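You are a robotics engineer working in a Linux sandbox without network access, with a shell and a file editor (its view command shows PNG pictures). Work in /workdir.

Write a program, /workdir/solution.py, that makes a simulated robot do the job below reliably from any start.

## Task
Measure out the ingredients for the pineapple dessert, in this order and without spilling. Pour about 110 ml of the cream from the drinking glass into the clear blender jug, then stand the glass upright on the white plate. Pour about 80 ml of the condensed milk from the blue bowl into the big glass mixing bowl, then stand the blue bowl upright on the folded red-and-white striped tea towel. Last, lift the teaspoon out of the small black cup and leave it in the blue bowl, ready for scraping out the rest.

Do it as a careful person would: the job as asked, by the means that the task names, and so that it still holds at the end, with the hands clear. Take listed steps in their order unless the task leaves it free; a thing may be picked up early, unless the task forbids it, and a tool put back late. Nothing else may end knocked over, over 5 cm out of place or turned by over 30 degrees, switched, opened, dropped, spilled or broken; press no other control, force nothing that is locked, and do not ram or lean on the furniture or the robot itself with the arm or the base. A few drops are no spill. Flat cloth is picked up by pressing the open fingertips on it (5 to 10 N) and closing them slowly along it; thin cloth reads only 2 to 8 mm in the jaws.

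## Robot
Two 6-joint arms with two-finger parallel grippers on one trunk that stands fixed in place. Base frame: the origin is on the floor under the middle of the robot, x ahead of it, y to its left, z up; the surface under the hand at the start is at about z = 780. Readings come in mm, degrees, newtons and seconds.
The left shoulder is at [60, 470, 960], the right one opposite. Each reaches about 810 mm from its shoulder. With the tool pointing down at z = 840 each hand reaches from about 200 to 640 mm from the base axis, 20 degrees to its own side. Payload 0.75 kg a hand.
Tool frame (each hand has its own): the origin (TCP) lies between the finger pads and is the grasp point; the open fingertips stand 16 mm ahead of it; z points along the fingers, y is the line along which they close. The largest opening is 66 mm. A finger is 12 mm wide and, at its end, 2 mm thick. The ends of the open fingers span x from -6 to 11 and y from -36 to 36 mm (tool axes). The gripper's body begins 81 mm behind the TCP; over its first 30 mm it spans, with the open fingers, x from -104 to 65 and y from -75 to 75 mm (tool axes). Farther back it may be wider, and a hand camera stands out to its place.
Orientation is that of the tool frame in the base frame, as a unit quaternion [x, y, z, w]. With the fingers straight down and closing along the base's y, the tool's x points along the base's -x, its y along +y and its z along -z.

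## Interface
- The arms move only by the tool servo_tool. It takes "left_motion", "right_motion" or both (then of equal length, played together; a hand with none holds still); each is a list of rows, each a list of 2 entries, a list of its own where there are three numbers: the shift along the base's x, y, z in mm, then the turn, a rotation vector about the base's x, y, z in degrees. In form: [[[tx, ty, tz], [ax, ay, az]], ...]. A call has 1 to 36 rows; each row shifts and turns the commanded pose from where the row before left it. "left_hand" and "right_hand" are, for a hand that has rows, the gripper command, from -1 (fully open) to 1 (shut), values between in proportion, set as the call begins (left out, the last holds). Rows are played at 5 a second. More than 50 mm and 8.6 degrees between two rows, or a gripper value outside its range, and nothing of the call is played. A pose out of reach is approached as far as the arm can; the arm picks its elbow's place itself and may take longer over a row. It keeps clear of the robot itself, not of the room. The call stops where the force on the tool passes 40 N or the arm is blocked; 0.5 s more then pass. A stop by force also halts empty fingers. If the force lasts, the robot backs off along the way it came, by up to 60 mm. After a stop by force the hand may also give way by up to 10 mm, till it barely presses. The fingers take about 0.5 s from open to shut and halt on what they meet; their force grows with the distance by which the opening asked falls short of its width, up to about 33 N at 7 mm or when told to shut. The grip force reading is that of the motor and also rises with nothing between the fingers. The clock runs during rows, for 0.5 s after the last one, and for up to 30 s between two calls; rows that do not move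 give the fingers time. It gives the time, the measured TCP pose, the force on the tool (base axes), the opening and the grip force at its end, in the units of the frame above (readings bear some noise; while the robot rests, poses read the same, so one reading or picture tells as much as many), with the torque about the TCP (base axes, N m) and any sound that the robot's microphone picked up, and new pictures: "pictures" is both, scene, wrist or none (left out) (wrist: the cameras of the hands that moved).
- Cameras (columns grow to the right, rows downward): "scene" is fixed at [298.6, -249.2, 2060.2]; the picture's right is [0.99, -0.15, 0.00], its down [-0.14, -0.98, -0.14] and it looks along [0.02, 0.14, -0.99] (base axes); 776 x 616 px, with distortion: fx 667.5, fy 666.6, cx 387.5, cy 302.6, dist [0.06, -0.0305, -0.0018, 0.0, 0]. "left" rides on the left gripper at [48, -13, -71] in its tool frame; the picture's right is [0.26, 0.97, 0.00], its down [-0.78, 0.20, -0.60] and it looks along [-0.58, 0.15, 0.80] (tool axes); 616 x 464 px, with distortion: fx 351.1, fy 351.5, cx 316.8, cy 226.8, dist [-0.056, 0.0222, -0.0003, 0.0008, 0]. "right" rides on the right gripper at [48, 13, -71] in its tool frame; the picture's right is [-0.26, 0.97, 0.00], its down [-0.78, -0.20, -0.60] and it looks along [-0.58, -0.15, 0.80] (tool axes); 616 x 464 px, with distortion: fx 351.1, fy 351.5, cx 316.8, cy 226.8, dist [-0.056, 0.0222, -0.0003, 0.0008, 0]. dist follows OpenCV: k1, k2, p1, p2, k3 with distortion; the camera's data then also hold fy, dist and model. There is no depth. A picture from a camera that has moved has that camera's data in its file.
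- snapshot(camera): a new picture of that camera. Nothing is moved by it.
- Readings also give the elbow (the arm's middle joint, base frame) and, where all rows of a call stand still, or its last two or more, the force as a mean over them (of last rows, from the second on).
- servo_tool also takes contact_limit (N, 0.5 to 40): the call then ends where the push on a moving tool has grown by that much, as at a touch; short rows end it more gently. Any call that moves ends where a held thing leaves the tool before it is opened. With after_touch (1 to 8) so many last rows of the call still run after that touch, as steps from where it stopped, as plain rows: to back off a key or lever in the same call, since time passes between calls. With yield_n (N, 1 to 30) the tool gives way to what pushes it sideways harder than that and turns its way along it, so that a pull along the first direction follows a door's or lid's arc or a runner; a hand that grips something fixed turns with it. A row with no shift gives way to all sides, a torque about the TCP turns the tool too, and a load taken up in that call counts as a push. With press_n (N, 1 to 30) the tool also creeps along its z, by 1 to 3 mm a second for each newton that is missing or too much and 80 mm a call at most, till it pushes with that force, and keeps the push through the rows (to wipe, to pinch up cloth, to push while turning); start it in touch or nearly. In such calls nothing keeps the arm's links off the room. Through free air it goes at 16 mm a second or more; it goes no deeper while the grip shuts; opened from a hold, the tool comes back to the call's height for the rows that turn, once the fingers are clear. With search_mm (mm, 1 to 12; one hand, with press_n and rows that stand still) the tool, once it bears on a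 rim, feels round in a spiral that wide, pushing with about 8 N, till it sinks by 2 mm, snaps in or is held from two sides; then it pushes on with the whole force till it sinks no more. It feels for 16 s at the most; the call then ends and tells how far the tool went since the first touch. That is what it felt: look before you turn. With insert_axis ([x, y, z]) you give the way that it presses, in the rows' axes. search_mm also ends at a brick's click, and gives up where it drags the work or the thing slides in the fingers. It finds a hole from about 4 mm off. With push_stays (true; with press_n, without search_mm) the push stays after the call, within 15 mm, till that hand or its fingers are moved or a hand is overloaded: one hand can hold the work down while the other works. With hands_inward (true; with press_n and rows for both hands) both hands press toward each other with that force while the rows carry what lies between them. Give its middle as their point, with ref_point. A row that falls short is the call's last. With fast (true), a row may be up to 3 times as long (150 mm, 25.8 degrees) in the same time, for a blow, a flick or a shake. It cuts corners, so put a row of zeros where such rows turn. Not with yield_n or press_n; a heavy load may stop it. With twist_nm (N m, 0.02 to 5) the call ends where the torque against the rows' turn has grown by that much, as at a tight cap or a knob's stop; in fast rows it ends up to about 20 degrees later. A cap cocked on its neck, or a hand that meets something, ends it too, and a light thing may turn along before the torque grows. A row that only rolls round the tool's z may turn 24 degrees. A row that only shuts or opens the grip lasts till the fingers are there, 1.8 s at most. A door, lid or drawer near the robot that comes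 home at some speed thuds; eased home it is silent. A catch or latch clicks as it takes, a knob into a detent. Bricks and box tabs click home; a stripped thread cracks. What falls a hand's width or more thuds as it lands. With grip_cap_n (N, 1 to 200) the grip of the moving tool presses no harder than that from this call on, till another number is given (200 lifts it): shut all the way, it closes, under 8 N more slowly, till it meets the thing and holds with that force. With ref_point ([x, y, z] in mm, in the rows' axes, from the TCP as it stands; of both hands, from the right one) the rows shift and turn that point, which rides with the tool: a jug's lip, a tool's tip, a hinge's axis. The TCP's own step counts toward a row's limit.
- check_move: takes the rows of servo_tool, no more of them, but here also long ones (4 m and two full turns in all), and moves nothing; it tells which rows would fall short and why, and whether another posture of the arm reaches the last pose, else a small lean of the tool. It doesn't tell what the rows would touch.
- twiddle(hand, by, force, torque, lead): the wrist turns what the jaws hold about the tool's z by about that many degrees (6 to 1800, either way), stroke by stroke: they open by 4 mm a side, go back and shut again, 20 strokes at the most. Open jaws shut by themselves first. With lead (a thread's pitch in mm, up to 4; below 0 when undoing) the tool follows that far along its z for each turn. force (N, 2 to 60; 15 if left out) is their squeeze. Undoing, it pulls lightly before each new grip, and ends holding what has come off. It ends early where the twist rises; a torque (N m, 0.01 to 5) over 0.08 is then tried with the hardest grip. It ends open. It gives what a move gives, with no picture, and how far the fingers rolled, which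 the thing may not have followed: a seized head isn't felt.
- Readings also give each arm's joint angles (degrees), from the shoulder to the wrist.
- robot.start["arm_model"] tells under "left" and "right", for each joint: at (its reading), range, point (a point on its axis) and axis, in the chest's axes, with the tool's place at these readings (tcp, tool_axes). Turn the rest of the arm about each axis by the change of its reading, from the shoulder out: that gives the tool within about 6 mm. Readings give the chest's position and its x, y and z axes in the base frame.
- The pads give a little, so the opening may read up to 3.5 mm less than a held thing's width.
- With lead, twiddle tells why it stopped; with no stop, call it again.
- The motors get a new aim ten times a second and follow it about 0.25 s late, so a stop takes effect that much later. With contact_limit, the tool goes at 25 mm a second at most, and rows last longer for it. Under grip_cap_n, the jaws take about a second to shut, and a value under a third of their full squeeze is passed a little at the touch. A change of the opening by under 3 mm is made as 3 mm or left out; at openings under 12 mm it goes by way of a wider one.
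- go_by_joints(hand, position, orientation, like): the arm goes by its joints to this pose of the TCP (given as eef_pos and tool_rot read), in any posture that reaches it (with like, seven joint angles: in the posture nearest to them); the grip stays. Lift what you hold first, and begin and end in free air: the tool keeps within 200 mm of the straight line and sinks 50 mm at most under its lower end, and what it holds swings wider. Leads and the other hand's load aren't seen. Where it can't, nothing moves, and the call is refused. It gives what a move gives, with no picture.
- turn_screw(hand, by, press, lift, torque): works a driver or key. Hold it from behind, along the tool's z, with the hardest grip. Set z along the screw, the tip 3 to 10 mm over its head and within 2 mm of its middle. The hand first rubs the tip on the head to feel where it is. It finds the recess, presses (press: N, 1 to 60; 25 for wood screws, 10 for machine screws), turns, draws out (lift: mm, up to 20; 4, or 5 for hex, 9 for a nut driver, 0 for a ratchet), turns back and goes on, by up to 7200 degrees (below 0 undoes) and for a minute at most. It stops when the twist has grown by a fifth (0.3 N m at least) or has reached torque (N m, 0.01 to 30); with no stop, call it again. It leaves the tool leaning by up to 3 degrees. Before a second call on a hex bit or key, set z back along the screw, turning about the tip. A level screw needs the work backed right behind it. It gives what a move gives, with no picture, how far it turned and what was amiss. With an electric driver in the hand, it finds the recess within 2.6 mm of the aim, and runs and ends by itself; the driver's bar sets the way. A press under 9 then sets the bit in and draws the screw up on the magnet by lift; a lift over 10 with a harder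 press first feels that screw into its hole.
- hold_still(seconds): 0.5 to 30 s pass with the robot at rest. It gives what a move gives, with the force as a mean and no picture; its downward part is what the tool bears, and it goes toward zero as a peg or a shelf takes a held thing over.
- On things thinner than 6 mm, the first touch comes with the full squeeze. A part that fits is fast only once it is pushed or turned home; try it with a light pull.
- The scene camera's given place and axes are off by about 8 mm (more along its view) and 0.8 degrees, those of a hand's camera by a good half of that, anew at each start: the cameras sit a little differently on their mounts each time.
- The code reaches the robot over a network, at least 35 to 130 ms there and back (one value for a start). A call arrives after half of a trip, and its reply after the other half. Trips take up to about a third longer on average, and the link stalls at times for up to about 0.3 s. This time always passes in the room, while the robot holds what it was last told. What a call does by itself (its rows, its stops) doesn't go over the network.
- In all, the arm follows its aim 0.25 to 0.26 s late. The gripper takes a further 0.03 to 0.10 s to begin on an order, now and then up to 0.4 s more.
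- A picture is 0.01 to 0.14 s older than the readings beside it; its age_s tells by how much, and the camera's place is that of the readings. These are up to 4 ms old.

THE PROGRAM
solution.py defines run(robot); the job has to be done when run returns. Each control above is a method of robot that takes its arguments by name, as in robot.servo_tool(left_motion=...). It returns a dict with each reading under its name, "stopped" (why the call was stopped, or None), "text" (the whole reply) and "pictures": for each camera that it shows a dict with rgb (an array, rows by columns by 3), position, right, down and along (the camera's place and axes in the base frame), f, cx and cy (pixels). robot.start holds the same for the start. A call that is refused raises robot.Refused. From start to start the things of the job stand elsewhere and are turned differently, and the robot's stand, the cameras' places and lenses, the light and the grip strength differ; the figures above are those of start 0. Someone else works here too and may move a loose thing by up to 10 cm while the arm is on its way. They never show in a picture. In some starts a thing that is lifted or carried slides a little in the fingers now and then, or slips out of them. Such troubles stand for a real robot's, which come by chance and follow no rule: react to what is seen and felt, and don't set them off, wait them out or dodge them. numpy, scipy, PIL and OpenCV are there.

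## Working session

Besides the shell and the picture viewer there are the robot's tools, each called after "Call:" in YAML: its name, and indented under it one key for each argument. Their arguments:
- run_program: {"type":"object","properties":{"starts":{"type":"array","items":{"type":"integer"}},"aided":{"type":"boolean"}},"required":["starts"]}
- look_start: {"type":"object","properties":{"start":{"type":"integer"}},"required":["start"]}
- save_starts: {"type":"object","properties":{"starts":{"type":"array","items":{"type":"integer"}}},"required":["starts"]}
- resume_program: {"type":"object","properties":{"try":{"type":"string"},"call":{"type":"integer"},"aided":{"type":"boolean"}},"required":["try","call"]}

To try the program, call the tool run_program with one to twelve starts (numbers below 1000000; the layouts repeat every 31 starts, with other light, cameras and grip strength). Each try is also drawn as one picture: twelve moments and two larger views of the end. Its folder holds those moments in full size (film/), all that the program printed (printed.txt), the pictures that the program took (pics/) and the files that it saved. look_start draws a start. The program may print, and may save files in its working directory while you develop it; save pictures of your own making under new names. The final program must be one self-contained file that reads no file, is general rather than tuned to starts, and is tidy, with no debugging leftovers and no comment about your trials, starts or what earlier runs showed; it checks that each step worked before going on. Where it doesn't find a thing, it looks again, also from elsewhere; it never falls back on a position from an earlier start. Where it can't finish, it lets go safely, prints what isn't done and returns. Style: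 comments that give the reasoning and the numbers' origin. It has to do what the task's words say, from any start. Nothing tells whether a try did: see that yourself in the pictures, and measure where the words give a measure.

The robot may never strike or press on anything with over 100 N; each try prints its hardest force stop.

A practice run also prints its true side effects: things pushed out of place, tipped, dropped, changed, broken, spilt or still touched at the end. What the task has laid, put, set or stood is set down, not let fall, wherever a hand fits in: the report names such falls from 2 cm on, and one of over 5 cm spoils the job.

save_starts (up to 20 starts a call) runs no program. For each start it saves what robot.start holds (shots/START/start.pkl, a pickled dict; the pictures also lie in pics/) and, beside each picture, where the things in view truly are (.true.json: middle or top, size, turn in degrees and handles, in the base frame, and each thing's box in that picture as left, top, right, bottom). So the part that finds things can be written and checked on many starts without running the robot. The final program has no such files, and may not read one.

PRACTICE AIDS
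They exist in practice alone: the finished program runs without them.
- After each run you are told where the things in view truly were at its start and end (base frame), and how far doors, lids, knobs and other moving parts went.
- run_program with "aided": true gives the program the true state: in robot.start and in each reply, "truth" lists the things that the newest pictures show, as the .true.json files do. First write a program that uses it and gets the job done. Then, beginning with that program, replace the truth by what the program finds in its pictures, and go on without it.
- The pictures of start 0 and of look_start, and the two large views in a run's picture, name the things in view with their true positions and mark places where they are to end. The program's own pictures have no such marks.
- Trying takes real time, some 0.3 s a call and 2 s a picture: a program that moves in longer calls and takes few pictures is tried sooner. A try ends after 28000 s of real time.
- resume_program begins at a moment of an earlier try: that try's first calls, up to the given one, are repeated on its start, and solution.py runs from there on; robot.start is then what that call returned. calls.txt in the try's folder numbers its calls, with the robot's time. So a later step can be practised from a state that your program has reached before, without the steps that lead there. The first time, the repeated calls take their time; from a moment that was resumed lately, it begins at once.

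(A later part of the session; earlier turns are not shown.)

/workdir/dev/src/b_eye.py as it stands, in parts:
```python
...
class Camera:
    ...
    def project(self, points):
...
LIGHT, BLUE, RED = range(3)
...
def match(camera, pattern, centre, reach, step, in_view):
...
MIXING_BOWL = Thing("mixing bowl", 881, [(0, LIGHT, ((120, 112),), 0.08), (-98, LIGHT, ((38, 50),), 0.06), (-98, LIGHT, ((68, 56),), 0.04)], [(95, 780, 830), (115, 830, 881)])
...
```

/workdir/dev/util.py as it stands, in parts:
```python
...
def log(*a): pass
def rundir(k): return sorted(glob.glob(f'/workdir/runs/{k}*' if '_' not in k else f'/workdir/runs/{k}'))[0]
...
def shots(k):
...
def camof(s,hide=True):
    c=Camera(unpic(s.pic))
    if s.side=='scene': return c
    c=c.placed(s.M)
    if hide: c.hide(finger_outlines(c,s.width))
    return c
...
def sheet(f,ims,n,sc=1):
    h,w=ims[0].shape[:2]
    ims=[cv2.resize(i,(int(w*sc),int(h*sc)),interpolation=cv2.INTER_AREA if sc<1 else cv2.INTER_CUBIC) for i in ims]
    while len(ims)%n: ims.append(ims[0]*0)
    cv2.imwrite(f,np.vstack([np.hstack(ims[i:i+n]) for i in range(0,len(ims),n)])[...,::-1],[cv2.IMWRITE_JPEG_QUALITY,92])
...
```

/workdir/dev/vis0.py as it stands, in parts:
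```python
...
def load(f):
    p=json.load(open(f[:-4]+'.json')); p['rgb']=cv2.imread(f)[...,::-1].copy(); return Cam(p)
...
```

```bash
cd /workdir/dev; grep -E " r " reg.txt | grep -v "^7_3" | cut -c1-150
```

```text
7_0 10 r stan 299 err [-1. 10. -8.] sh 0.93 0.99 lev 35.2 dup [-2.4  0.2 -0.8] 
7_0 16 r stan 342 err [ -1.  10. -11.] sh 0.84 1.00 lev 34.7 dup [-0.4  0.3 -0.1] 
7_0 22 r stan 273 err [-2.  9. -6.] sh 0.88 0.85 lev 35.1 dup [ 0.4 -0.2  0.1] 
7_0 24 r stan 103 err [ 0.  1. -4.] sh 0.74 0.90 lev 36.9 dup [-0.4 -0.4 -0.2] 
7_0 27 r stan 127 err [ 3.  3. -1.] sh 0.67 0.00  
7_0 29 r stan 102 err [ 3.  2. -1.] sh 0.54 0.00  
7_0 31 r stan  75 err [ 2.  0. -1.] sh 0.42 0.00  
7_0 35 r held  79 err [ 4. -9. -3.] sh 0.16 0.08 lev 16.9 dup [0.1 0.5 0. ] p [ 3.6 32.8 -0.9] ax [ 28.2   7.3 -49.3]
7_0 38 r held  78 err [ 3. -9. -1.] sh 0.15 0.08 lev 14.6 dup [0.  0.5 0. ] p [ 4.3 33.1 -2.1] ax [ 31.6   9.4 -46.8]
7_0 41 r held  79 err [ 2. -9. -2.] sh 0.18 0.28 lev 34.7 dup [-0.3  0.1 -0.2] p [ 3.  32.3 -1.5] ax [ 20.7   2.5 -53.4]
7_0 44 r held  78 err [ 1. -9. -1.] sh 0.17 0.28 lev 39.2 dup [ 0.8 -0.7  0.5] p [ 3.3 32.2 -2.8] ax [ 19.7  -0.4 -53.8]
7_0 49 r held  78 err [ 2. -9. -2.] sh 0.18 0.39 lev 37.6 dup [ 0.8 -0.9  0.5] p [ 3.2 32.3 -2.2] ax [ 19.8   0.8 -53.8]
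7_0 52 r held  79 err [ 2. -9. -3.] sh 0.18 0.38 lev 36.9 dup [ 0.4 -0.8  0.3] p [ 3.  32.2 -2. ] ax [ 19.9   1.1 -53.7]
7_0 79 r stan 307 err [-2. 10. -8.] sh 0.89 1.00 lev 35.1 dup [0.1 0.3 0. ] 
7_0 81 r stan 209 err [ -3.  -2. -13.] sh 0.97 0.33 lev 41.0 dup [1.8 0.6 0.2] 
7_0 87 r stan 331 err [ -7.   4. -12.] sh 0.93 0.62 lev 36.7 dup [0.7 1.2 0.3] 
7_0 89 r stan 203 err [-1.  6. -4.] sh 0.88 0.99 lev 36.7 dup [-1.  -1.3 -0.4] 
7_0 95 r stan 262 err [-1.  9. -5.] sh 0.88 0.87 lev 35.2 dup [ 0.2 -0.2  0.1] 
7_0 104 r stan 285 err [-2.  9. -7.] sh 0.98 0.97 lev 35.6 dup [0.  0.1 0. ] 
7_0 110 r stan 329 err [ -1.   9. -10.] sh 0.85 0.80 lev 35.0 dup [-0.6  0.2 -0.2] 
7_0 113 r stan 207 err [ 1.  6. -3.] sh 0.91 1.00 lev 36.1 dup [ 0.7 -0.7  0.3] 
7_0 115 r stan 220 err [ 0.  6. -5.] sh 0.97 0.97 lev 36.6 dup [-0.3  0.5 -0.1] 
7_0 123 r stan 122 err [ 4.  2. -1.] sh 0.61 0.00  
7_0 127 r stan 101 err [ 3.  1. -1.] sh 0.57 0.00  
7_0 130 r stan  75 err [ 3. -1. -1.] sh 0.42 0.00  
7_0 134 r held  78 err [  3. -12.  -3.] sh 0.19 0.20 lev 33.9 dup [ 0.2 -0.   0.1] p [ 3.6 32.8 -2.4] ax [ 26.1   1.  -51. ]
7_0 137 r held  80 err [  1. -13.  -4.] sh 0.19 0.27 lev 32.6 dup [0.1 0.1 0. ] p [ 2.2 32.3 -0.9] ax [ 17.7   4.2 -54.3]
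7_0 140 r held  76 err [  1. -12.  -0.] sh 0.11 0.31 lev 37.1 dup [-0.  -0.2 -0. ] p [ 4.8 33.3 -4.2] ax [ 19.4   4.5 -53.7]
7_0 142 r held  79 err [ -0. -12.  -4.] sh 0.19 0.24 lev 35.2 dup [-0.1 -0.3 -0.1] p [ 2.5 32.4 -1.8] ax [ 18.1   2.2 -54.3]
7_0 146 r held  76 err [  2. -12.   0.] sh 0.10 0.29 lev 39.5 dup [ 0.4 -0.3  0.3] p [ 5.  33.3 -5.1] ax [ 19.2   2.8 -53.9]
7_0 149 r held  79 err [  1. -12.  -3.] sh 0.19 0.33 lev 36.0 dup [-0.  -0.4 -0. ] p [ 2.7 32.4 -2.2] ax [ 17.9   1.8 -54.4]
7_0 177 r stan 309 err [-1. 10. -8.] sh 0.97 0.97 lev 35.3 dup [0.3 0.1 0.1] 
7_0 183 r stan 353 err [ -1.   9. -13.] sh 0.83 0.72 lev 34.1 dup [-0.8  0.3 -0.3] 
7_0 189 r stan 284 err [-2. 10. -6.] sh 0.83 0.93 lev 34.9 dup [ 1.1 -0.5  0.3] 
7_0 198 r stan 308 err [-1. 10. -9.] sh 0.95 0.97 lev 35.0 dup [-0.1  0.2 -0. ] 
7_0 204 r stan 352 err [ -1.   8. -13.] sh 0.78 0.74 lev 33.7 dup [-0.9  0.3 -0.3] 
7_0 208 r stan 203 err [ 0.  6. -3.] sh 0.87 0.97 lev 36.4 dup [ 0.7 -0.8  0.3] 
7_0 210 r stan 220 err [-0.  6. -6.] sh 0.88 0.97 lev 36.8 dup [-0.2  0.4 -0. ] 
7_0 218 r stan 122 err [ 3.  3. -1.] sh 0.62 0.00  
7_0 223 r stan 100 err [ 3.  1. -1.] sh 0.54 0.00  
7_0 227 r stan  75 err [ 2. -2. -2.] sh 0.40 0.00  
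7_0 231 r held  76 err [ 2. -8. -2.] sh 0.22 0.48 lev 35.5 dup [-0.  -0.2 -0. ] p [ 3.1 31.5 -5.6] ax [ 23.9   0.1 -52.1]
7_0 234 r held  76 err [ 1. -9. -2.] sh 0.22 0.49 lev 35.9 dup [-0.  -0.6 -0. ] p [ 3.  31.6 -5.5] ax [ 23.6   0.2 -52.2]
7_0 241 r held  76 err [-1. -7. -1.] sh 0.21 0.50 lev 35.3 dup [ 0.2 -1.2 -0.2] p [ 3.  31.7 -5.6] ax [ 23.9  -0.3 -52.1]
7_0 269 r stan 269 err [ 3. 15. -4.] sh 0.92 0.98 lev 37.1 dup [-0.8 -2.6 -0.5] 
7_0 273 r stan 309 err [ 2. 17. -7.] sh 0.83 0.86 lev 37.2 dup [-0.5 -0.1 -0.2] 
7_0 277 r stan 245 err [ 3. 14. -1.] sh 0.82 0.72 lev 37.3 dup [ 0.3 -0.4  0.1] 
7_0 279 r stan 152 err [ 4.  7. -3.] sh 0.92 0.58 lev 39.0 dup [-0.1  0.1 -0. ] 
7_1 9 r stan 285 err [-3. 14.  3.] sh 0.84 1.00 lev 40.4 dup [-4.8  2.1 -1.3] 
7_1 15 r stan 327 err [-7. 16. -1.] sh 0.80 0.66 lev 39.2 dup [-0.8  0.1 -0.2] 
7_1 18 r stan 206 err [2. 6. 8.] sh 0.87 1.00 lev 41.3 dup [ 1.5 -0.1  0.6] 
7_1 21 r stan 132 err [ 4. -6.  5.] sh 0.57 0.00  
7_1 23 r stan 117 err [ 5. -7.  6.] sh 0.66 0.00  
7_1 25 r stan  88 err [ 7. -9.  5.] sh 0.43 0.00  
7_1 29 r held  90 err [  9. -12.   6.] sh 0.33 0.33 lev 42.1 dup [0.1 0.2 0.1] p [ 3.9 36.  -4.5] ax [ 29.6   3.8 -48.9]
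7_1 35 r held  92 err [-4. -8.  4.] sh 0.06 0.12 lev 33.1 dup [0.5 0.2 0.3] p [ 4.4 36.  -2.5] ax [ 14.9  19.1 -51.9]
7_1 38 r held  93 err [ 14. -10.   5.] sh 0.30 0.38 lev 42.2 dup [0.4 0.2 0.2] p [ 3.7 36.6 -2.1] ax [ 25.    4.7 -51.3]
7_1 43 r held  93 err [13. -9.  5.] sh 0.29 0.36 lev 42.4 dup [0.5 0.1 0.2] p [ 3.7 36.5 -2. ] ax [ 25.    4.1 -51.4]
7_1 46 r held  93 err [ 13. -10.   4.] sh 0.30 0.37 lev 42.3 dup [0.4 0.2 0.2] p [ 3.7 36.5 -2. ] ax [ 25.    4.1 -51.4]
7_7 9 r stan 290 err [-2.  3. -3.] sh 0.93 1.00 lev 39.3 dup [-0.3  1.2 -0. ] 
7_7 11 r stan 121 err [ 0. -1.  2.] sh 0.90 0.93 lev 43.2 dup [-0.4  0.2 -0.1] 
7_7 17 r stan 289 err [-3.  2. -3.] sh 0.97 1.00 lev 39.5 dup [ 0.3 -0.2  0.1] 
7_7 22 r stan 275 err [-2.  2. -2.] sh 0.97 1.00 lev 40.1 dup [-0.2 -0.3 -0.1] 
7_7 27 r stan 232 err [-1.  0. -0.] sh 0.97 0.62 lev 42.1 dup [-0.1  0.8  0. ] 
7_7 32 r stan 241 err [-2. -0. -1.] sh 0.99 0.62 lev 42.3 dup [-0.2  0.1 -0.1] 
7_7 34 r stan 431 err [-5.  6. -9.] sh 0.72 0.56 lev 37.6 dup [0.4 0.4 0.4] 
7_7 39 r stan 270 err [-2.  2. -3.] sh 0.84 0.87 lev 39.6 dup [-0.1 -0.4 -0.1] 
7_7 44 r stan 280 err [-1.  1. -1.] sh 0.98 0.55 lev 42.3 dup [-0.3  0.3 -0.2] 
7_7 49 r stan 283 err [-2.  2. -4.] sh 0.78 0.79 lev 39.5 dup [0.5 0.2 0.3] 
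7_7 51 r stan 365 err [-2.  4. -4.] sh 0.93 0.53 lev 41.8 dup [-0.8 -0.1 -0.8] 
7_7 56 r stan 270 err [-1.  0. -2.] sh 0.99 0.56 lev 42.9 dup [ 0.1 -0.2 -0. ] 
7_7 62 r stan 268 err [-1. -1. -4.] sh 0.37 0.00  
7_7 72 r stan 368 err [-6.  7. -7.] sh 0.86 0.72 lev 38.9 dup [-0.5  0.9  0. ] 
7_7 78 r stan 412 err [-7.  9. -7.] sh 0.88 0.60 lev 39.9 dup [ 0.2 -0.   0.3] 
7_7 83 r stan 448 err [ 68. 138.  -9.] sh 0.17 0.01 lev 22.9 dup [ 0.2 -0.1  0.4] 
7_7 89 r stan 486 err [-9. 20.  4.] sh 0.00 0.00 lev 14.0 dup [-0.  0.  0.] 
7_7 102 r stan 145 err [-0.  1.  2.] sh 0.50 0.31 lev 45.2 dup [ 0.3 -0.9 -0.1] 
7_7 108 r stan 190 err [-2.  2.  0.] sh 0.71 0.00 lev 0.7 dup [1.7 0.3 1. ] 
7_7 114 r stan 122 err [ 1. -0.  2.] sh 0.61 0.28 lev 43.2 dup [ 0.4 -0.3  0.1] 
7_7 126 r stan 147 err [-0.  1.  1.] sh 0.57 0.00 lev 0.7 dup [ 1.3 -0.   0.7] 
7_7 132 r stan 189 err [-2.  2.  1.] sh 0.93 0.55 lev 44.0 dup [ 0.1 -0.2 -0. ] 
7_7 137 r stan 146 err [-1. -1.  0.] sh 1.00 0.84 lev 43.2 dup [0.2 0.1 0.1] 
7_7 150 r stan 303 err [-3.  3. -4.] sh 0.98 1.00 lev 39.2 dup [ 0.2 -0.8  0. ] 
7_7 152 r stan 119 err [ 1. -1.  2.] sh 0.90 0.78 lev 43.3 dup [-0.2  0.3 -0.1] 
7_7 165 r stan 248 err [-1.  2. -0.] sh 0.96 0.72 lev 41.6 dup [-0.  0. -0.] 
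7_7 167 r stan 127 err [1. 0. 2.] sh 0.83 0.34 lev 43.5 dup [0.2 0.2 0.1] 
7_7 173 r stan 288 err [-1.  2. -2.] sh 0.93 0.67 lev 40.9 dup [ 0.2 -0.2  0.1] 
7_7 178 r stan 163 err [1. 0. 2.] sh 0.95 0.61 lev 43.2 dup [-0.1  0.3 -0.1] 
7_7 183 r stan 165 err [-0. -1. -0.] sh 0.97 0.95 lev 43.0 dup [-0.1  0.1 -0. ] 
7_7 189 r stan  92 err [ 1. -3.  0.] sh 0.29 0.00  
7_7 194 r stan  72 err [ -3. -10.  -3.] sh 0.33 0.00  
7_7 199 r stan  65 err [-13. -18. -26.] sh 0.16 0.00  
7_7 207 r stan 275 err [-0.  3. -1.] sh 0.60 0.39 lev 40.8 dup [ 0.2 -0.6 -0.1] 
7_7 213 r stan 313 err [-1.  4. -3.] sh 0.82 0.74 lev 39.3 dup [ 0.2 -0.5 -0.1] 
7_7 218 r stan 158 err [ 1. -0.  1.] sh 0.72 0.79 lev 42.9 dup [-0.1  0.4 -0. ] 
7_7 223 r stan 181 err [ 0. -1.  0.] sh 0.94 0.61 lev 43.4 dup [-0.6  0.1 -0.3] 
7_7 228 r stan 241 err [ 0. -0. -1.] sh 0.96 0.50 lev 43.2 dup [-0.4  0.4 -0.1] 
7_12 9 r stan 298 err [ -4.  -2. -11.] sh 0.57 0.73 lev 23.8 dup [ 3.9 -1.2  1.4] 
7_12 12 r stan 134 err [-2. -1. -1.] sh 0.93 0.78 lev 30.2 dup [-3.3  1.9 -1.3] 
7_12 18 r stan 291 err [-4. -4. -7.] sh 0.84 0.75 lev 26.9 dup [ 0.3 -1.2  0.1] 
7_12 21 r stan 178 err [-3. -1. -3.] sh 0.93 0.80 lev 29.5 dup [-0.   1.   0.1] 
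7_12 23 r stan 204 err [-5.  2. -3.] sh 0.97 0.60 lev 29.8 dup [-0.7 -0.1 -0.6] 
7_12 26 r stan 214 err [-2. -2. -3.] sh 0.96 0.99 lev 29.6 dup [0.5 0.3 0.2] 
7_12 32 r stan 293 err [-3. -4. -6.] sh 0.93 1.00 lev 27.6 dup [0.4 0.  0.2] 
7_12 35 r stan 133 err [-2. -1. -1.] sh 0.91 0.78 lev 30.4 dup [-0.6 -0.1 -0.2] 
7_12 39 r stan 133 err [-2.  1. -1.] sh 0.54 0.00  
7_12 42 r stan 106 err [-2.  2. -1.] sh 0.60 0.00  
7_12 44 r stan  78 err [-1.  2. -1.] sh 0.50 0.00  
7_12 47 r stan  74 err [-1.  2. -1.] sh 0.37 0.00  
7_12 51 r held  75 err [ 0. -1. -1.] sh 0.21 0.42 lev 28.4 dup [-0.2  0.1 -0.1] p [ 3.9 36.  -8.7] ax [ 27.1   4.2 -50.3]
7_12 54 r held  75 err [-0. -2. -2.] sh 0.21 0.47 lev 28.5 dup [-0.6  0.3 -0.4] p [ 4.  36.1 -8.8] ax [ 27.7   4.1 -50. ]
7_12 57 r held  75 err [ 1. -1. -1.] sh 0.22 0.43 lev 28.3 dup [-0.8  0.3 -0.5] p [ 4.1 36.1 -8.7] ax [ 28.2   4.6 -49.7]
7_12 59 r held  75 err [-0. -1. -1.] sh 0.21 0.51 lev 29.7 dup [ 0.5 -0.4  0.3] p [ 3.8 35.9 -9. ] ax [ 26.1   2.6 -50.9]
7_12 83 r stan 294 err [-2. -5. -5.] sh 0.83 1.00 lev 28.0 dup [0.1 0.1 0. ] 
7_12 85 r stan 138 err [-1. -1. -1.] sh 0.95 0.63 lev 30.7 dup [ 0. -0.  0.] 
7_12 91 r stan 295 err [-3. -7. -8.] sh 0.68 0.70 lev 25.4 dup [-3.  -1.  -0.9] 
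7_12 94 r stan 169 err [-2. -1. -2.] sh 0.86 0.95 lev 30.1 dup [2.8 1.  1. ] 
7_12 98 r stan  90 err [-1.  2. -0.] sh 0.71 0.00  
7_12 100 r stan  71 err [-1.  2. -0.] sh 0.41 0.00  
7_12 108 r stan 293 err [-2. -5. -5.] sh 0.87 1.00 lev 27.9 dup [-0. -0. -0.] 
7_12 110 r stan 140 err [-1. -1. -1.] sh 0.93 0.69 lev 30.6 dup [0.2 0.1 0.1] 
7_12 116 r stan 294 err [-3. -6. -7.] sh 0.87 0.72 lev 26.6 dup [-2.  -1.  -0.6] 
7_12 122 r stan 226 err [-4. -2. -3.] sh 0.70 0.71 lev 28.9 dup [2.5 0.6 0.7] 
7_12 125 r stan 136 err [-2.  2. -3.] sh 0.66 0.49 lev 30.5 dup [-0.7 -0.2 -0.4] 
7_12 128 r stan 149 err [-2. -0. -2.] sh 0.91 0.82 lev 30.3 dup [0.1 0.6 0.1] 
7_12 136 r stan 128 err [-2.  2. -1.] sh 0.59 0.00  
7_12 139 r stan 107 err [-1.  3. -1.] sh 0.66 0.00  
7_12 141 r stan  76 err [-1.  3. -1.] sh 0.38 0.00  
7_12 145 r held  78 err [ 1. -1. -1.] sh 0.26 0.48 lev 29.6 dup [ 0.2 -0.2  0.1] p [ 3.2 35.9 -5.8] ax [ 29.    2.9 -49.3]
7_12 152 r held  78 err [-2. -0. -2.] sh 0.28 0.50 lev 29.7 dup [-0.2  0.1 -0.1] p [ 3.3 36.  -5.8] ax [ 29.2   2.9 -49.2]
7_12 170 r stan 288 err [-1. -6. -5.] sh 0.87 0.86 lev 29.7 dup [-0.3  0.1 -0.1] 
7_12 173 r stan 205 err [-5. -1. -1.] sh 0.88 0.42 lev 30.6 dup [-1.1 -0.  -0.9] 
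7_12 178 r stan 347 err [-5. -4. -7.] sh 0.74 0.55 lev 28.2 dup [1.3 0.  1. ] 
7_12 181 r stan 330 err [-8.  4. -0.] sh 0.90 0.34 lev 29.1 dup [-0.5 -0.5 -0.6] 
7_12 186 r stan 335 err [-8.  3. -4.] sh 0.16 0.12 lev 70.3 dup [-1.  -2.2 -0.9] 
7_12 198 r stan 297 err [-8.  8. -5.] sh 0.21 0.00 lev 0.3 dup [-0.2 -0.9 -0. ] 
7_12 204 r stan 303 err [-6.  2. -4.] sh 0.57 0.27 lev 28.6 dup [-0.2 -1.2  0.1] 
7_12 210 r stan 292 err [-7.  2.  0.] sh 0.57 0.30 lev 28.7 dup [-0.2 -1.3  0. ] 
7_12 222 r stan 294 err [-7.  5. -3.] sh 0.23 0.00 lev 0.3 dup [-0.3 -1.1 -0.1] 
7_12 228 r stan 304 err [-6.  2. -4.] sh 0.57 0.28 lev 28.6 dup [-0.2 -1.1 -0. ] 
7_12 234 r stan 292 err [-7.  3.  0.] sh 0.56 0.30 lev 28.8 dup [-0.2 -1.2  0. ] 
7_12 246 r stan 287 err [-6. -0.  1.] sh 0.20 0.00 lev 0.3 dup [-0.5 -1.6 -0.3] 
7_12 252 r stan 304 err [-7.  2. -4.] sh 0.57 0.22 lev 29.5 dup [-0.2 -0.5 -0.2] 
7_12 258 r stan 292 err [-7.  3. -0.] sh 0.57 0.32 lev 28.9 dup [-0.2 -1.2  0. ] 
7_12 270 r stan 297 err [-8.  7. -6.] sh 0.22 0.00 lev 10.4 dup [-1.4 -2.6 -1.4] 
7_12 276 r stan 303 err [-6.  2. -4.] sh 0.57 0.25 lev 28.5 dup [-0.2 -1.1  0.1] 
7_12 282 r stan 293 err [-7.  3.  0.] sh 0.55 0.30 lev 28.8 dup [-0.2 -1.3 -0. ] 
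7_16 9 r stan 295 err [ -3. -13. -12.] sh 0.89 1.00 lev 29.9 dup [ 3.7 -1.7  1.3] 
7_16 11 r stan 128 err [-5.  2. -7.] sh 0.78 0.95 lev 33.5 dup [-0.4  0.6 -0.1] 
7_16 17 r stan 293 err [ -5. -13. -16.] sh 0.67 0.73 lev 26.8 dup [-0.7 -2.5 -0.5] 
7_16 20 r stan 177 err [-6. -2. -9.] sh 0.96 0.79 lev 32.7 dup [1.3 2.2 0.7] 
7_16 23 r stan 175 err [-3. -3. -8.] sh 0.88 1.00 lev 33.0 dup [-0.5  0.  -0.2] 
7_16 26 r stan 142 err [-5.  7. -8.] sh 0.71 0.00  
7_16 30 r stan 106 err [-4. 10. -6.] sh 0.68 0.00  
7_16 33 r stan  79 err [-4. 12. -5.] sh 0.42 0.00  
7_16 38 r stan  79 err [-4. 12. -5.] sh 0.39 0.00  
7_16 43 r stan  79 err [-4. 11. -5.] sh 0.40 0.00  
7_16 47 r held  84 err [-3.  2. -7.] sh 0.31 0.41 lev 32.9 dup [-0.   0.2 -0. ] p [ 2.9 36.2 -4. ] ax [ 29.5   3.3 -49. ]
7_16 50 r held  84 err [-3.  0. -8.] sh 0.29 0.43 lev 33.0 dup [-0.   0.2 -0. ] p [ 3.  36.3 -3.7] ax [ 28.4   3.3 -49.6]
7_16 53 r held  85 err [-4. -1. -8.] sh 0.28 0.46 lev 33.1 dup [-0.1 -0.  -0.1] p [ 3.2 36.5 -3.3] ax [ 27.2   3.2 -50.3]
7_16 55 r held  85 err [-5. -1. -8.] sh 0.26 0.48 lev 32.9 dup [ 0. -0.  0.] p [ 3.2 36.5 -3.2] ax [ 26.8   3.2 -50.5]
2_3 7 r stan 162 err [6. 3. 8.] sh 1.00 0.89 lev 38.3 dup [-2.4  0.3 -1.6] 
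2_3 9 r stan 172 err [5. 5. 9.] sh 0.97 0.56 lev 38.4 dup [-0.4  0.3 -0.3] 
2_3 12 r stan 134 err [ 5. -4.  5.] sh 0.69 0.00  
2_3 17 r stan 109 err [ 7. -5.  5.] sh 0.70 0.00  
2_3 20 r stan  80 err [ 8. -6.  5.] sh 0.58 0.00  
2_3 22 r held  78 err [ 7. -8.  5.] sh 0.41 0.52 lev 38.5 dup [-0.   0.2 -0. ] p [  5.8  33.5 -10.2] ax [ 33.4  -2.1 -46.5]
2_3 24 r held  79 err [15. -6.  5.] sh 0.41 0.43 lev 38.8 dup [0.2 0.3 0.1] p [ 5.2 33.8 -9.6] ax [ 32.6  -0.9 -47.1]
2_3 26 r held  79 err [ 16. -11.   4.] sh 0.42 0.42 lev 38.8 dup [0.1 0.3 0.1] p [ 5.1 33.8 -9.6] ax [ 32.5  -0.9 -47.2]
2_3 32 r held  79 err [  3. -16.   4.] sh 0.38 0.49 lev 39.8 dup [0.1 0.5 0. ] p [ 5.  34.  -9.6] ax [ 31.8  -0.1 -47.7]
2_3 36 r held  79 err [ 2. -7.  4.] sh 0.36 0.42 lev 39.7 dup [0.4 0.6 0.2] p [ 4.9 34.  -9.5] ax [ 31.6  -0.2 -47.8]
2_3 40 r held  80 err [ 28. -25.  -3.] sh 0.30 0.34 lev 44.9 dup [-0.3 -0.1 -0.4] p [ 4.4 33.7 -9.2] ax [ 29.4  -0.9 -49.2]
2_3 45 r held  77 err [ 41. -36. -18.] sh 0.21 0.00 lev 103.2 dup [0.1 0.  0. ] p [  4.8  33.1 -12.1] ax [ 28.7  -0.4 -49.6]
2_3 49 r held  80 err [  2. -10.   3.] sh 0.17 0.00 lev -2.1 dup [-0.4 -0.4 -0.3] p [ 4.1 34.4 -9.1] ax [ 14.9   8.8 -54.6]
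2_3 52 r held  77 err [ 37. -31.  -9.] sh 0.15 0.13 lev 76.9 dup [-0.1 -0.  -0. ] p [  4.9  31.9 -11.7] ax [ 27.9  -3.4 -49.9]
2_3 56 r held  77 err [ 46. -36. -23.] sh 0.30 0.11 lev 67.7 dup [-0. -0. -0.] p [  5.6  33.9 -12.6] ax [ 29.7   1.8 -49. ]
2_3 61 r held  79 err [ 2. -8.  4.] sh 0.38 0.46 lev 67.9 dup [0.1 0.2 0.1] p [ 5.6 33.9 -9.4] ax [ 31.2  -1.5 -48. ]
2_3 66 r held  80 err [11. -6.  1.] sh 0.33 0.13 lev 12.6 dup [-0.4  0.5 -0.3] p [ 3.5 33.1 -8.8] ax [ 22.6  -2.4 -52.6]
2_3 68 r held  79 err [10. -3.  2.] sh 0.42 0.42 lev 66.3 dup [0.2 0.2 0.1] p [ 5.7 33.9 -9.4] ax [ 31.5  -1.9 -47.8]
3_3 7 r stan 162 err [6. 3. 8.] sh 1.00 0.88 lev 38.2 dup [-2.4  0.3 -1.6] 
3_3 9 r stan 172 err [5. 5. 9.] sh 0.99 0.56 lev 38.3 dup [-0.4  0.4 -0.3] 
3_3 12 r stan 135 err [ 4. -4.  5.] sh 0.69 0.00  
3_3 15 r stan 109 err [ 7. -5.  5.] sh 0.68 0.00  
3_3 17 r stan  82 err [ 8. -6.  5.] sh 0.58 0.00  
3_3 19 r held  80 err [ 7. -7.  4.] sh 0.42 0.38 lev 38.3 dup [-0.2  0.  -0.2] p [ 5.  33.7 -8.5] ax [ 31.8  -2.8 -47.6]
3_3 21 r held  79 err [ 14. -12.   5.] sh 0.41 0.42 lev 38.6 dup [ 0.   0.5 -0. ] p [ 5.7 34.3 -8.9] ax [ 33.7  -0.7 -46.3]
3_3 23 r held  79 err [ 20. -17.   3.] sh 0.42 0.40 lev 39.0 dup [0.1 0.3 0. ] p [ 5.7 34.4 -9. ] ax [ 33.5  -0.5 -46.5]
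3_3 29 r held  80 err [  9. -21.   3.] sh 0.39 0.47 lev 40.8 dup [0.3 0.4 0.2] p [ 5.1 34.1 -8.7] ax [ 31.9  -1.1 -47.6]
3_3 32 r held  80 err [  9. -21.   2.] sh 0.39 0.46 lev 40.8 dup [0.3 0.4 0.2] p [ 5.1 34.1 -8.7] ax [ 31.9  -1.1 -47.6]
3_3 36 r held  81 err [ 29. -32.  -8.] sh 0.12 0.12 lev 43.6 dup [ 0.1  0.1 -0.1] p [ 6.7 31.1 -5.7] ax [ 34.6  -6.9 -45.1]
3_3 41 r held  80 err [ 40. -42. -28.] sh 0.38 0.00 lev -13.1 dup [-0.1 -0.  -0. ] p [ 4.5 33.2 -8.2] ax [ 29.9  -4.7 -48.7]
3_3 46 r held  80 err [  8. -21.   3.] sh 0.39 0.26 lev 81.9 dup [0.1 0.  0.1] p [ 5.3 33.4 -7.9] ax [ 32.7  -4.6 -46.8]
3_3 49 r held  80 err [ 22. -30.  -3.] sh 0.38 0.33 lev 77.2 dup [-0. -0.  0.] p [ 5.5 34.4 -8.7] ax [ 32.6  -0.6 -47.1]
3_3 54 r held  80 err [ 42. -42. -32.] sh 0.38 0.00 lev -13.1 dup [-0. -0. -0.] p [ 4.8 33.5 -8. ] ax [ 30.3  -3.9 -48.5]
3_3 58 r held  80 err [  8. -23.   3.] sh 0.38 0.28 lev 80.0 dup [0.2 0.1 0.2] p [ 5.5 34.1 -8.2] ax [ 32.5  -2.1 -47.2]
3_3 61 r held  78 err [ 29. -37.  -7.] sh 0.18 0.00 lev 91.5 dup [ 0.1  0.1 -0. ] p [  5.2  32.9 -10.7] ax [ 30.1  -2.  -48.7]
3_3 68 r held  80 err [ 43. -44. -53.] sh 0.38 0.00 lev 32.1 dup [-14.6  99.8 -54.4] p [ 5.7 34.1 -8.4] ax [ 32.4  -2.5 -47.2]
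3_3 73 r held  79 err [ 10. -24.   4.] sh 0.17 0.12 lev 37.4 dup [ 0.1  0.4 -0. ] p [  6.3  35.9 -10. ] ax [ 32.1   5.5 -47.2]
3_3 76 r held  80 err [ 26. -33.  -6.] sh 0.33 0.20 lev 76.0 dup [0. 0. 0.] p [ 5.4 34.5 -8.3] ax [ 31.3  -0.8 -48. ]
3_3 82 r held  80 err [ 43. -44. -54.] sh 0.37 0.00 lev 7.0 dup [-14.1  99.3 -55.4] p [ 6.  34.3 -8.4] ax [ 32.6  -2.2 -47.1]
3_3 87 r held  78 err [ 10. -23.   4.] sh 0.37 0.13 lev 29.4 dup [0.3 0.4 0.3] p [ 7.2 35.5 -9.6] ax [ 35.2   2.  -45.1]
3_3 90 r held  77 err [ 30. -32.  -2.] sh 0.20 0.08 lev 33.5 dup [0.1 0.1 0. ] p [11.1 34.7 -8.7] ax [ 41.8   2.  -39.2]
3_3 97 r held  79 err [ 31. -45. -72.] sh 0.24 0.00 lev 54.9 dup [ 29.9  74.1 -82.2] p [ 6.5 31.  -7.3] ax [ 27.1 -16.4 -47.8]
3_3 103 r held  78 err [ 11. -28.   4.] sh 0.25 0.10 lev 45.0 dup [0.2 0.1 0.2] p [ 8.6 36.3 -9.5] ax [ 33.6   3.  -46.3]
3_3 109 r held  76 err [ 22. -20.   3.] sh 0.12 0.15 lev 45.0 dup [0.1 0.1 0.1] p [13.6 36.  -8.8] ax [ 42.5   3.1 -38.3]
3_3 111 r held  82 err [ 20. -23.  -5.] sh 0.23 0.00 lev 93.1 dup [-0.2  0.1 -0.3] p [ 5.7 34.8 -6. ] ax [ 25.5  -2.3 -51.3]
3_3 120 r stan 202 err [14.  2. 10.] sh 0.10 0.00 lev 3.8 dup [ 0.4 -0.6  0.6] 
3_3 122 r stan 237 err [17.  8. 10.] sh 0.53 0.23 lev 83.2 dup [-2.4  4.1 -3.5] 
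4_3 7 r stan 162 err [6. 3. 8.] sh 1.00 0.91 lev 38.2 dup [-2.5  0.4 -1.6] 
4_3 9 r stan 172 err [5. 5. 9.] sh 0.98 0.55 lev 38.4 dup [-0.3  0.3 -0.2] 
4_3 12 r stan 132 err [ 5. -4.  6.] sh 0.69 0.00  
4_3 16 r stan 108 err [ 7. -6.  5.] sh 0.68 0.00  
4_3 19 r stan  81 err [ 8. -6.  5.] sh 0.58 0.00  
4_3 21 r held  79 err [ 8. -7.  5.] sh 0.41 0.51 lev 38.5 dup [-0.   0.2 -0. ] p [ 5.3 33.9 -9.3] ax [ 33.3  -1.2 -46.6]
4_3 24 r held  79 err [10. -7.  5.] sh 0.42 0.47 lev 38.8 dup [-0.1  0.3 -0.1] p [ 5.3 33.8 -9.3] ax [ 33.   -1.5 -46.8]
4_3 27 r held  79 err [ 8. -9.  5.] sh 0.42 0.51 lev 38.7 dup [-0.2  0.3 -0.1] p [ 5.3 33.9 -9.3] ax [ 33.   -1.4 -46.8]
4_4 7 r stan 169 err [-1. -0.  1.] sh 0.92 0.68 lev 30.7 dup [-1.1  2.9 -0.7] 
4_4 9 r stan 174 err [-2.  1.  3.] sh 1.00 0.68 lev 30.7 dup [-0. -0. -0.] 
4_4 12 r stan 133 err [-2. -1. -0.] sh 0.61 0.00  
4_4 17 r stan 106 err [-0. -1.  0.] sh 0.67 0.00  
4_4 20 r stan  80 err [ 2. -2. -0.] sh 0.43 0.00  
4_4 22 r held  77 err [ 0. -2.  1.] sh 0.30 0.30 lev 30.4 dup [-0.4  0.9 -0.3] p [  5.9  33.5 -12. ] ax [ 33.   -0.4 -46.9]
4_4 25 r held  84 err [ 2. -9. -2.] sh 0.29 0.26 lev 30.2 dup [-0.4  0.2 -0.2] p [ 3.7 35.8 -5.5] ax [ 23.3   3.2 -52.2]
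4_4 27 r held  84 err [ 2. -9. -1.] sh 0.28 0.28 lev 30.1 dup [-0.4  0.3 -0.3] p [ 3.7 35.8 -5.5] ax [ 23.3   3.2 -52.2]
4_4 35 r held  83 err [  4. -14.  -2.] sh 0.26 0.44 lev 31.3 dup [ 0.1 -0.1  0.1] p [ 4.1 36.1 -5.8] ax [ 25.1   3.5 -51.4]
4_4 38 r held  83 err [  5. -14.  -1.] sh 0.26 0.45 lev 31.2 dup [0.1 0.  0.1] p [ 4.2 36.1 -5.8] ax [ 25.2   3.5 -51.3]
4_4 46 r held  86 err [ 32. -24. -20.] sh 0.06 0.23 lev 66.3 dup [-0.  0. -0.] p [ 6.6 36.5 -1.4] ax [ 26.9   4.3 -50.4]
4_4 50 r held  83 err [  5. -14.  -1.] sh 0.24 0.42 lev 53.9 dup [-0.1  0.  -0.1] p [ 4.4 36.1 -6. ] ax [ 25.1   3.7 -51.4]
4_4 55 r held  85 err [10. -8.  2.] sh 0.25 0.19 lev 23.0 dup [ 0.4 -0.1  0.3] p [ 5.  36.9 -3.6] ax [ 26.5   3.2 -50.7]
4_4 57 r held  88 err [ 12. -10.   0.] sh 0.25 0.33 lev 53.2 dup [0.2 0.1 0.1] p [ 3.6 36.7 -1. ] ax [ 18.4   3.9 -54.1]
4_4 66 r stan 195 err [-1.  2.  5.] sh 0.96 0.42 lev 53.8 dup [-0.3 -0.6 -0.2] 
4_4 68 r stan 176 err [-1.  2.  5.] sh 1.00 0.44 lev 53.9 dup [-0. -0. -0.] 
4_4 71 r stan 193 err [-1.  2.  5.] sh 0.97 0.42 lev 54.3 dup [-0.2  0.  -0.2] 
4_4 74 r stan 252 err [-5.  1.  2.] sh 0.93 0.60 lev 53.7 dup [-0.   0.1 -0. ] 
4_4 77 r stan 182 err [-0.  3.  7.] sh 0.67 0.46 lev 53.0 dup [ 0.6 -0.   0.5] 
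4_4 80 r stan 160 err [3. 3. 6.] sh 0.49 0.46 lev 53.3 dup [ 0. -0.  0.] 
```

```bash
cd /workdir/dev; cat > dn.py <<'E'
from util import *
for k in sys.argv[1:]:
    LOG,NOTES=pickle.load(open(rundir(k)+'/log.pkl','rb')); seq=[]; last=-9
    for i,n,a in NOTES:
        if n=='down':
            if i>last+1: seq.append((i,[]))
            seq[-1][1].append(a); last=i
    for i,s in seq:
        s=np.array(s); print(k,i,'z0 %.0f'%s[0,0]); print('  dz  ',' '.join('%4.1f'%x for x in np.r_[0,-np.diff(s[:,0])])); print('  push',' '.join('%4.0f'%x for x in s[:,1]))
E
python3 dn.py 017_start0 017_start3 017_start12 017_start16 017_start1
```

```text
017_start0 56 z0 880
  dz    0.0  2.2  1.5  2.3  0.8  0.5  0.3  0.1 -0.1  0.4  0.4  0.5  0.3
  push    2    1    2    3    4    8    8   10   12   15   16   18   21
017_start0 153 z0 880
  dz    0.0  2.3  2.1  1.9  1.5  0.1  0.1  0.2  0.4  0.3  0.3  0.5  0.1  0.3
  push    0    1    3    2    6    7    9   10   11   14   15   18   20   23
017_start0 243 z0 917
  dz    0.0  2.2  3.0  1.8  2.4  2.4  2.3  2.1  2.8  3.1  1.8  2.7  1.9  3.1  2.5  2.4  2.7  2.7  2.6  1.6  2.3  0.5
  push    5    4    4    5    4    5    5    4    5    5    4    4    5    5    5    5    4    6    5    5    7   20
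017_start0 359 z0 868
  dz    0.0  2.6  2.5  1.3  3.3  2.3  3.1  2.7  1.6  0.6  0.1  0.4
  push    4    4    6    4    4    3    4    5    5    7   10   15
017_start3 65 z0 890
  dz    0.0  2.5  2.8  2.8  2.3  2.3  2.7  0.9
  push    5    5    5    4    5    5    5   14
017_start3 162 z0 865
  dz    0.0  2.4  2.1  1.7  3.0  3.0  2.0  1.3  0.9  0.9  1.1  1.0  0.6  0.5  0.5
  push    2    3    3    4    4    4    4    4    7    9   10   13   15   17   19
017_start12 62 z0 878
  dz    0.0  2.9  3.2  1.3  2.4  2.9  2.8  0.8  0.2  0.2  0.3
  push    2    2    1    3    3    3    3    6   10   12   15
017_start12 154 z0 890
  dz    0.0  1.8  3.1  2.0  2.5  2.8  1.9  2.8  1.8  1.6  0.2
  push    5    5    5    5    5    5    4    5    5    9   18
017_start16 58 z0 880
  dz    0.0  3.7  2.3  0.8  1.8  3.1  1.5  0.2  0.1  0.1  0.2 -0.0  0.3  0.2  0.1  0.1  0.1  0.3  0.2  0.1  1.3  0.2
  push    3   -0    1    2    2    2    4    6    9   10   10   13   15   16   19   21   21   23   23   25   24   27
017_start16 82 z0 862
  dz    0.0 -0.0  0.1  0.4  0.8  0.7  0.5 -0.1
  push   27   29   30   31   32   32   31   36
017_start1 50 z0 909
  dz    0.0  2.2  1.4  1.9  2.4  1.9  1.5  2.8  2.9  3.6  0.6  0.1  0.4  0.6  0.5  0.6  0.6  0.1  0.9  0.3  0.8 10.0
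  push    0    0    2    1    3    3    3    4    3    4    5    6    8   10   12   15   15   17   18   19   21   15
017_start1 74 z0 873
  dz    0.0 -0.0  0.2  0.5  0.1  0.1
  push   18   18   21   24   26   28
```

```bash
cd /workdir/dev; cat > sc3.py <<'E'
from util import *
ims=[]
for k in ['017_start0','017_start3','014_start4']:
    S=[s for s in shots(k) if s.side=='scene']
    print(k,[s.i for s in S])
    for s in (S[0],S[-1]):
        c=camof(s); print([ (n,np.round(t['centre'])) for n,t in s.truth.items()][:12] if s is S[0] and k=='017_start0' else '')
        for name in ('mixing bowl','blender','drinking glass'):
            t=[t for n,t in s.truth.items() if name in n]
            if not t: ims.append(np.zeros((300,300,3),np.uint8)); continue
            u,v=c.project(np.array(t[0]['centre'],float))
            ims.append(cv2.resize(cv2.getRectSubPix(c.rgb.astype(np.uint8),(150,150),(float(u),float(v))),(300,300),interpolation=cv2.INTER_CUBIC))
sheet('s.jpg',ims,6)
E
python3 sc3.py
```

```text
017_start0 [1, 5, 6, 7, 13, 19, 76, 84, 92, 98, 101, 107, 118, 174, 180, 186, 192, 195, 201, 213, 236, 240, 271, 275, 281, 282, 306, 310, 345, 349, 354, 382, 384, 385, 386, 408, 409, 410, 430, 431, 432, 451, 452, 453, 480, 481, 482, 508, 509, 510, 535, 536, 537, 562, 563, 564]
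[('drinking glass', array([ 550., -385.,  826.])), ('blender jug', array([ 479., -186.,  891.])), ('side plate', array([ 291., -415.,  790.])), ('blue bowl', array([460.,  60., 811.])), ('glass mixing bowl', array([460., 260., 830.])), ('folded tea towel', array([290.,  50., 788.])), ('teaspoon', array([592.,  74., 834.])), ('filler cap', array([320., 650., 801.])), ('blender lid', array([320., 650., 792.]))]

017_start3 [1, 4, 5, 6, 28, 31, 58, 62, 82, 83, 104, 107, 140, 144, 149, 188, 190, 191, 192, 212, 213, 214, 239, 240, 241, 268, 269, 270, 297, 298, 299, 323, 324, 325, 349, 350, 351, 374, 375, 376]


014_start4 [1, 4, 39, 54, 82, 110, 155]
```

View /workdir/dev/s.jpg

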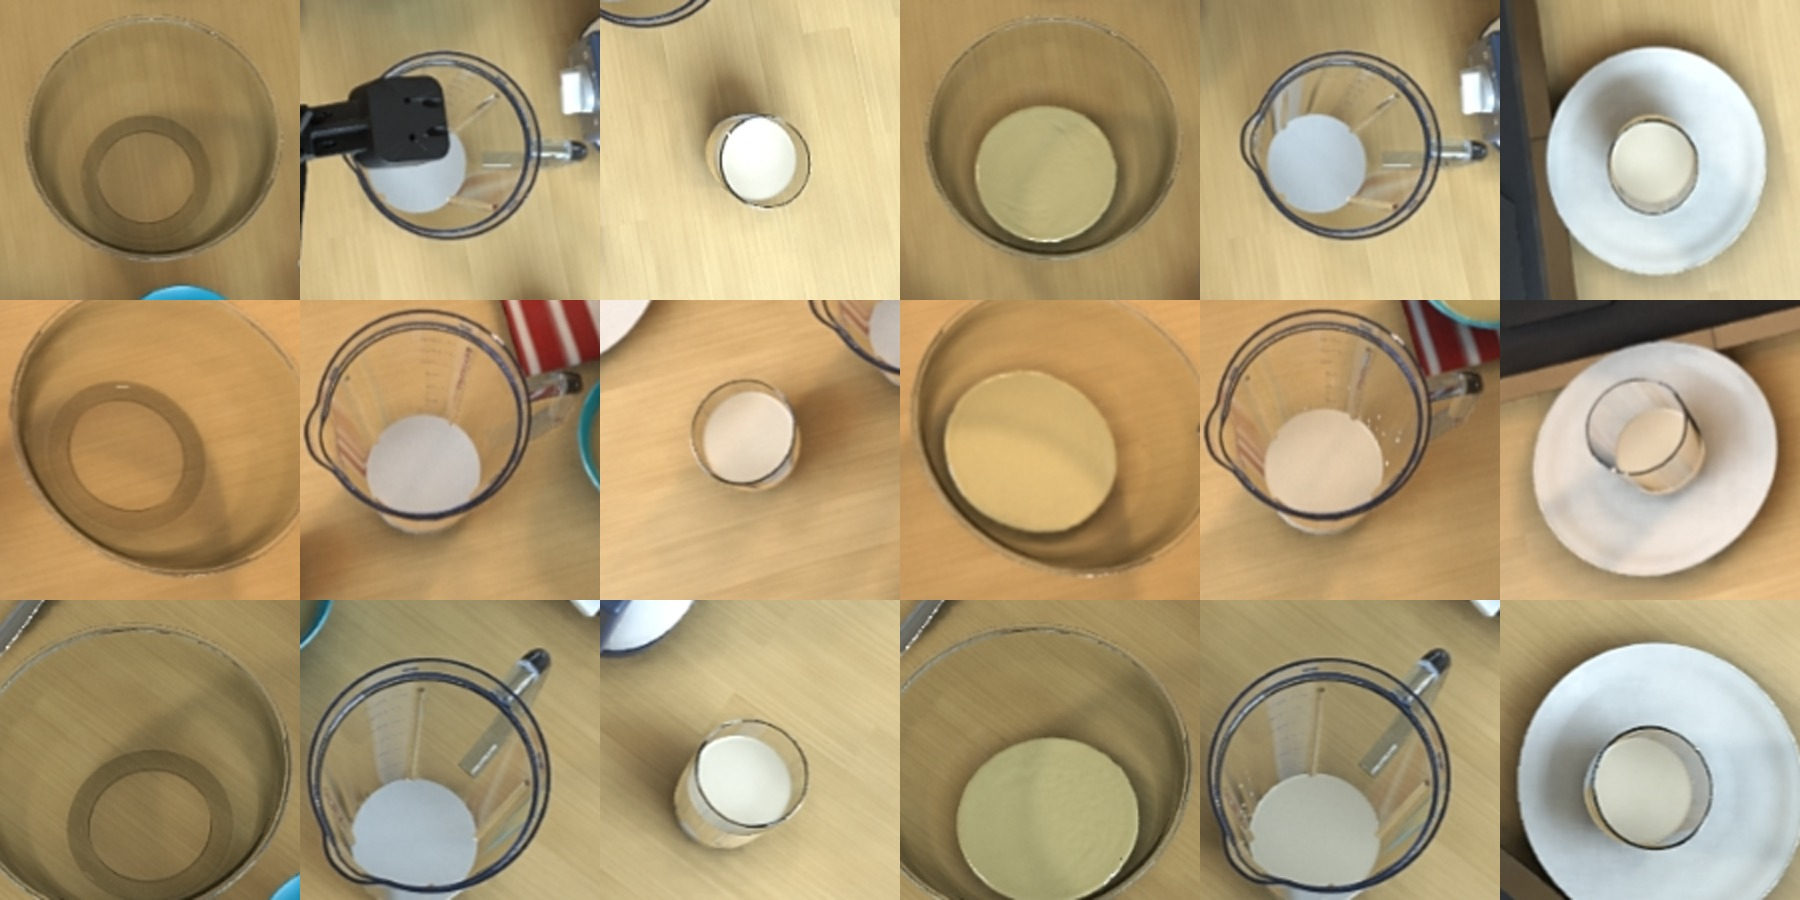

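```bash
cd /workdir/dev; cat > sc4.py <<'E'
from util import *
P={'old':MIXING_BOWL.pattern,
 'a':[(0, LIGHT, ((120, 112),), 0.08), (-90, LIGHT, ((40, 74),), 0.12)],
 'b':[(0, LIGHT, ((120, 112),), 0.08), (-90, LIGHT, ((40, 74),), 0.12),(-90, LIGHT, ((52, 70),), 0.12)],
 'c':[(0, LIGHT, ((120, 112),), 0.05), (-90, LIGHT, ((40, 74),), 0.1)],
 }
for k,ids in [('017_start0',(5,306,310,345,349,354,382,386)),('017_start3',(5,107,140,144,149,188)),('014_start4',(4,82,110,155))]:
    for s in shots(k):
        if s.side=='scene' and s.i in ids:
            c=camof(s); t=s.truth.get('glass mixing bowl')
            if not t: continue
            C=np.r_[t['centre'][:2],881.]
            print(k,s.i,*['%s %s %.2f'%(n,(r[0]-C)[:2].round(),r[1]) for n,p in P.items() for r in [match(c,p,C+[30,-20,0],130,2,.8)]])
E
python3 sc4.py
```

```text
017_start0 5 old [-2. -8.] 0.82 a [ -4. -10.] 0.55 b [-98. -98.] 0.42 c [ -5. -10.] 0.57
017_start0 306 old [-2. -8.] 0.83 a [  10. -150.] 0.46 b [  47. -148.] 0.48 c [ -6. -11.] 0.46
017_start0 310 old [-2. -8.] 0.84 a [-4. -8.] 0.55 b [  49. -146.] 0.39 c [-5. -7.] 0.57
017_start0 345 old [-3. -4.] 0.33 a [-3. -7.] 0.86 b [-3. -8.] 0.86 c [-3. -7.] 0.87
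017_start0 349 old [-2. -4.] 0.31 a [-2. -9.] 0.96 b [-2. -8.] 0.93 c [-2. -9.] 0.98
017_start0 354 old [-1. -6.] 0.28 a [-0. -7.] 0.93 b [-2. -8.] 0.88 c [ 0. -7.] 0.95
017_start0 382 old [-2. -4.] 0.31 a [-2. -9.] 0.96 b [-3. -8.] 0.93 c [-2. -9.] 0.98
017_start0 386 old [-2. -4.] 0.30 a [-2. -9.] 0.96 b [-3. -8.] 0.93 c [-3. -9.] 0.98
017_start3 5 old [-8. -2.] 0.85 a [-8. -3.] 0.52 b [ -96. -124.] 0.50 c [-9. -3.] 0.55
017_start3 107 old [-8. -1.] 0.75 a [130. 101.] 0.49 b [147.  91.] 0.53 c [130. 100.] 0.52
017_start3 140 old [  7. -19.] 0.34 a [-10.  -2.] 0.86 b [-11.   1.] 0.88 c [-10.  -2.] 0.86
017_start3 144 old [  4. -23.] 0.36 a [-10.  -2.] 0.96 b [-11.  -1.] 0.94 c [-10.  -2.] 0.97
017_start3 149 old [  3. -23.] 0.35 a [-8. -1.] 0.96 b [-11.   0.] 0.94 c [-9. -1.] 0.97
017_start3 188 old [  3. -24.] 0.37 a [-10.  -2.] 0.96 b [-11.  -1.] 0.94 c [-10.  -2.] 0.97
014_start4 4 old [-36. -21.] 0.79 a [148. -60.] 0.49 b [148. -58.] 0.47 c [149. -61.] 0.52
014_start4 82 old [-36. -21.] 0.79 a [148. -60.] 0.50 b [148. -59.] 0.48 c [148. -60.] 0.53
014_start4 110 old [-36. -21.] 0.72 a [-36. -19.] 0.53 b [148. -54.] 0.43 c [-36. -20.] 0.55
014_start4 155 old [-16. -41.] 0.28 a [-35. -21.] 0.97 b [-35. -21.] 0.96 c [-35. -21.] 0.99
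```

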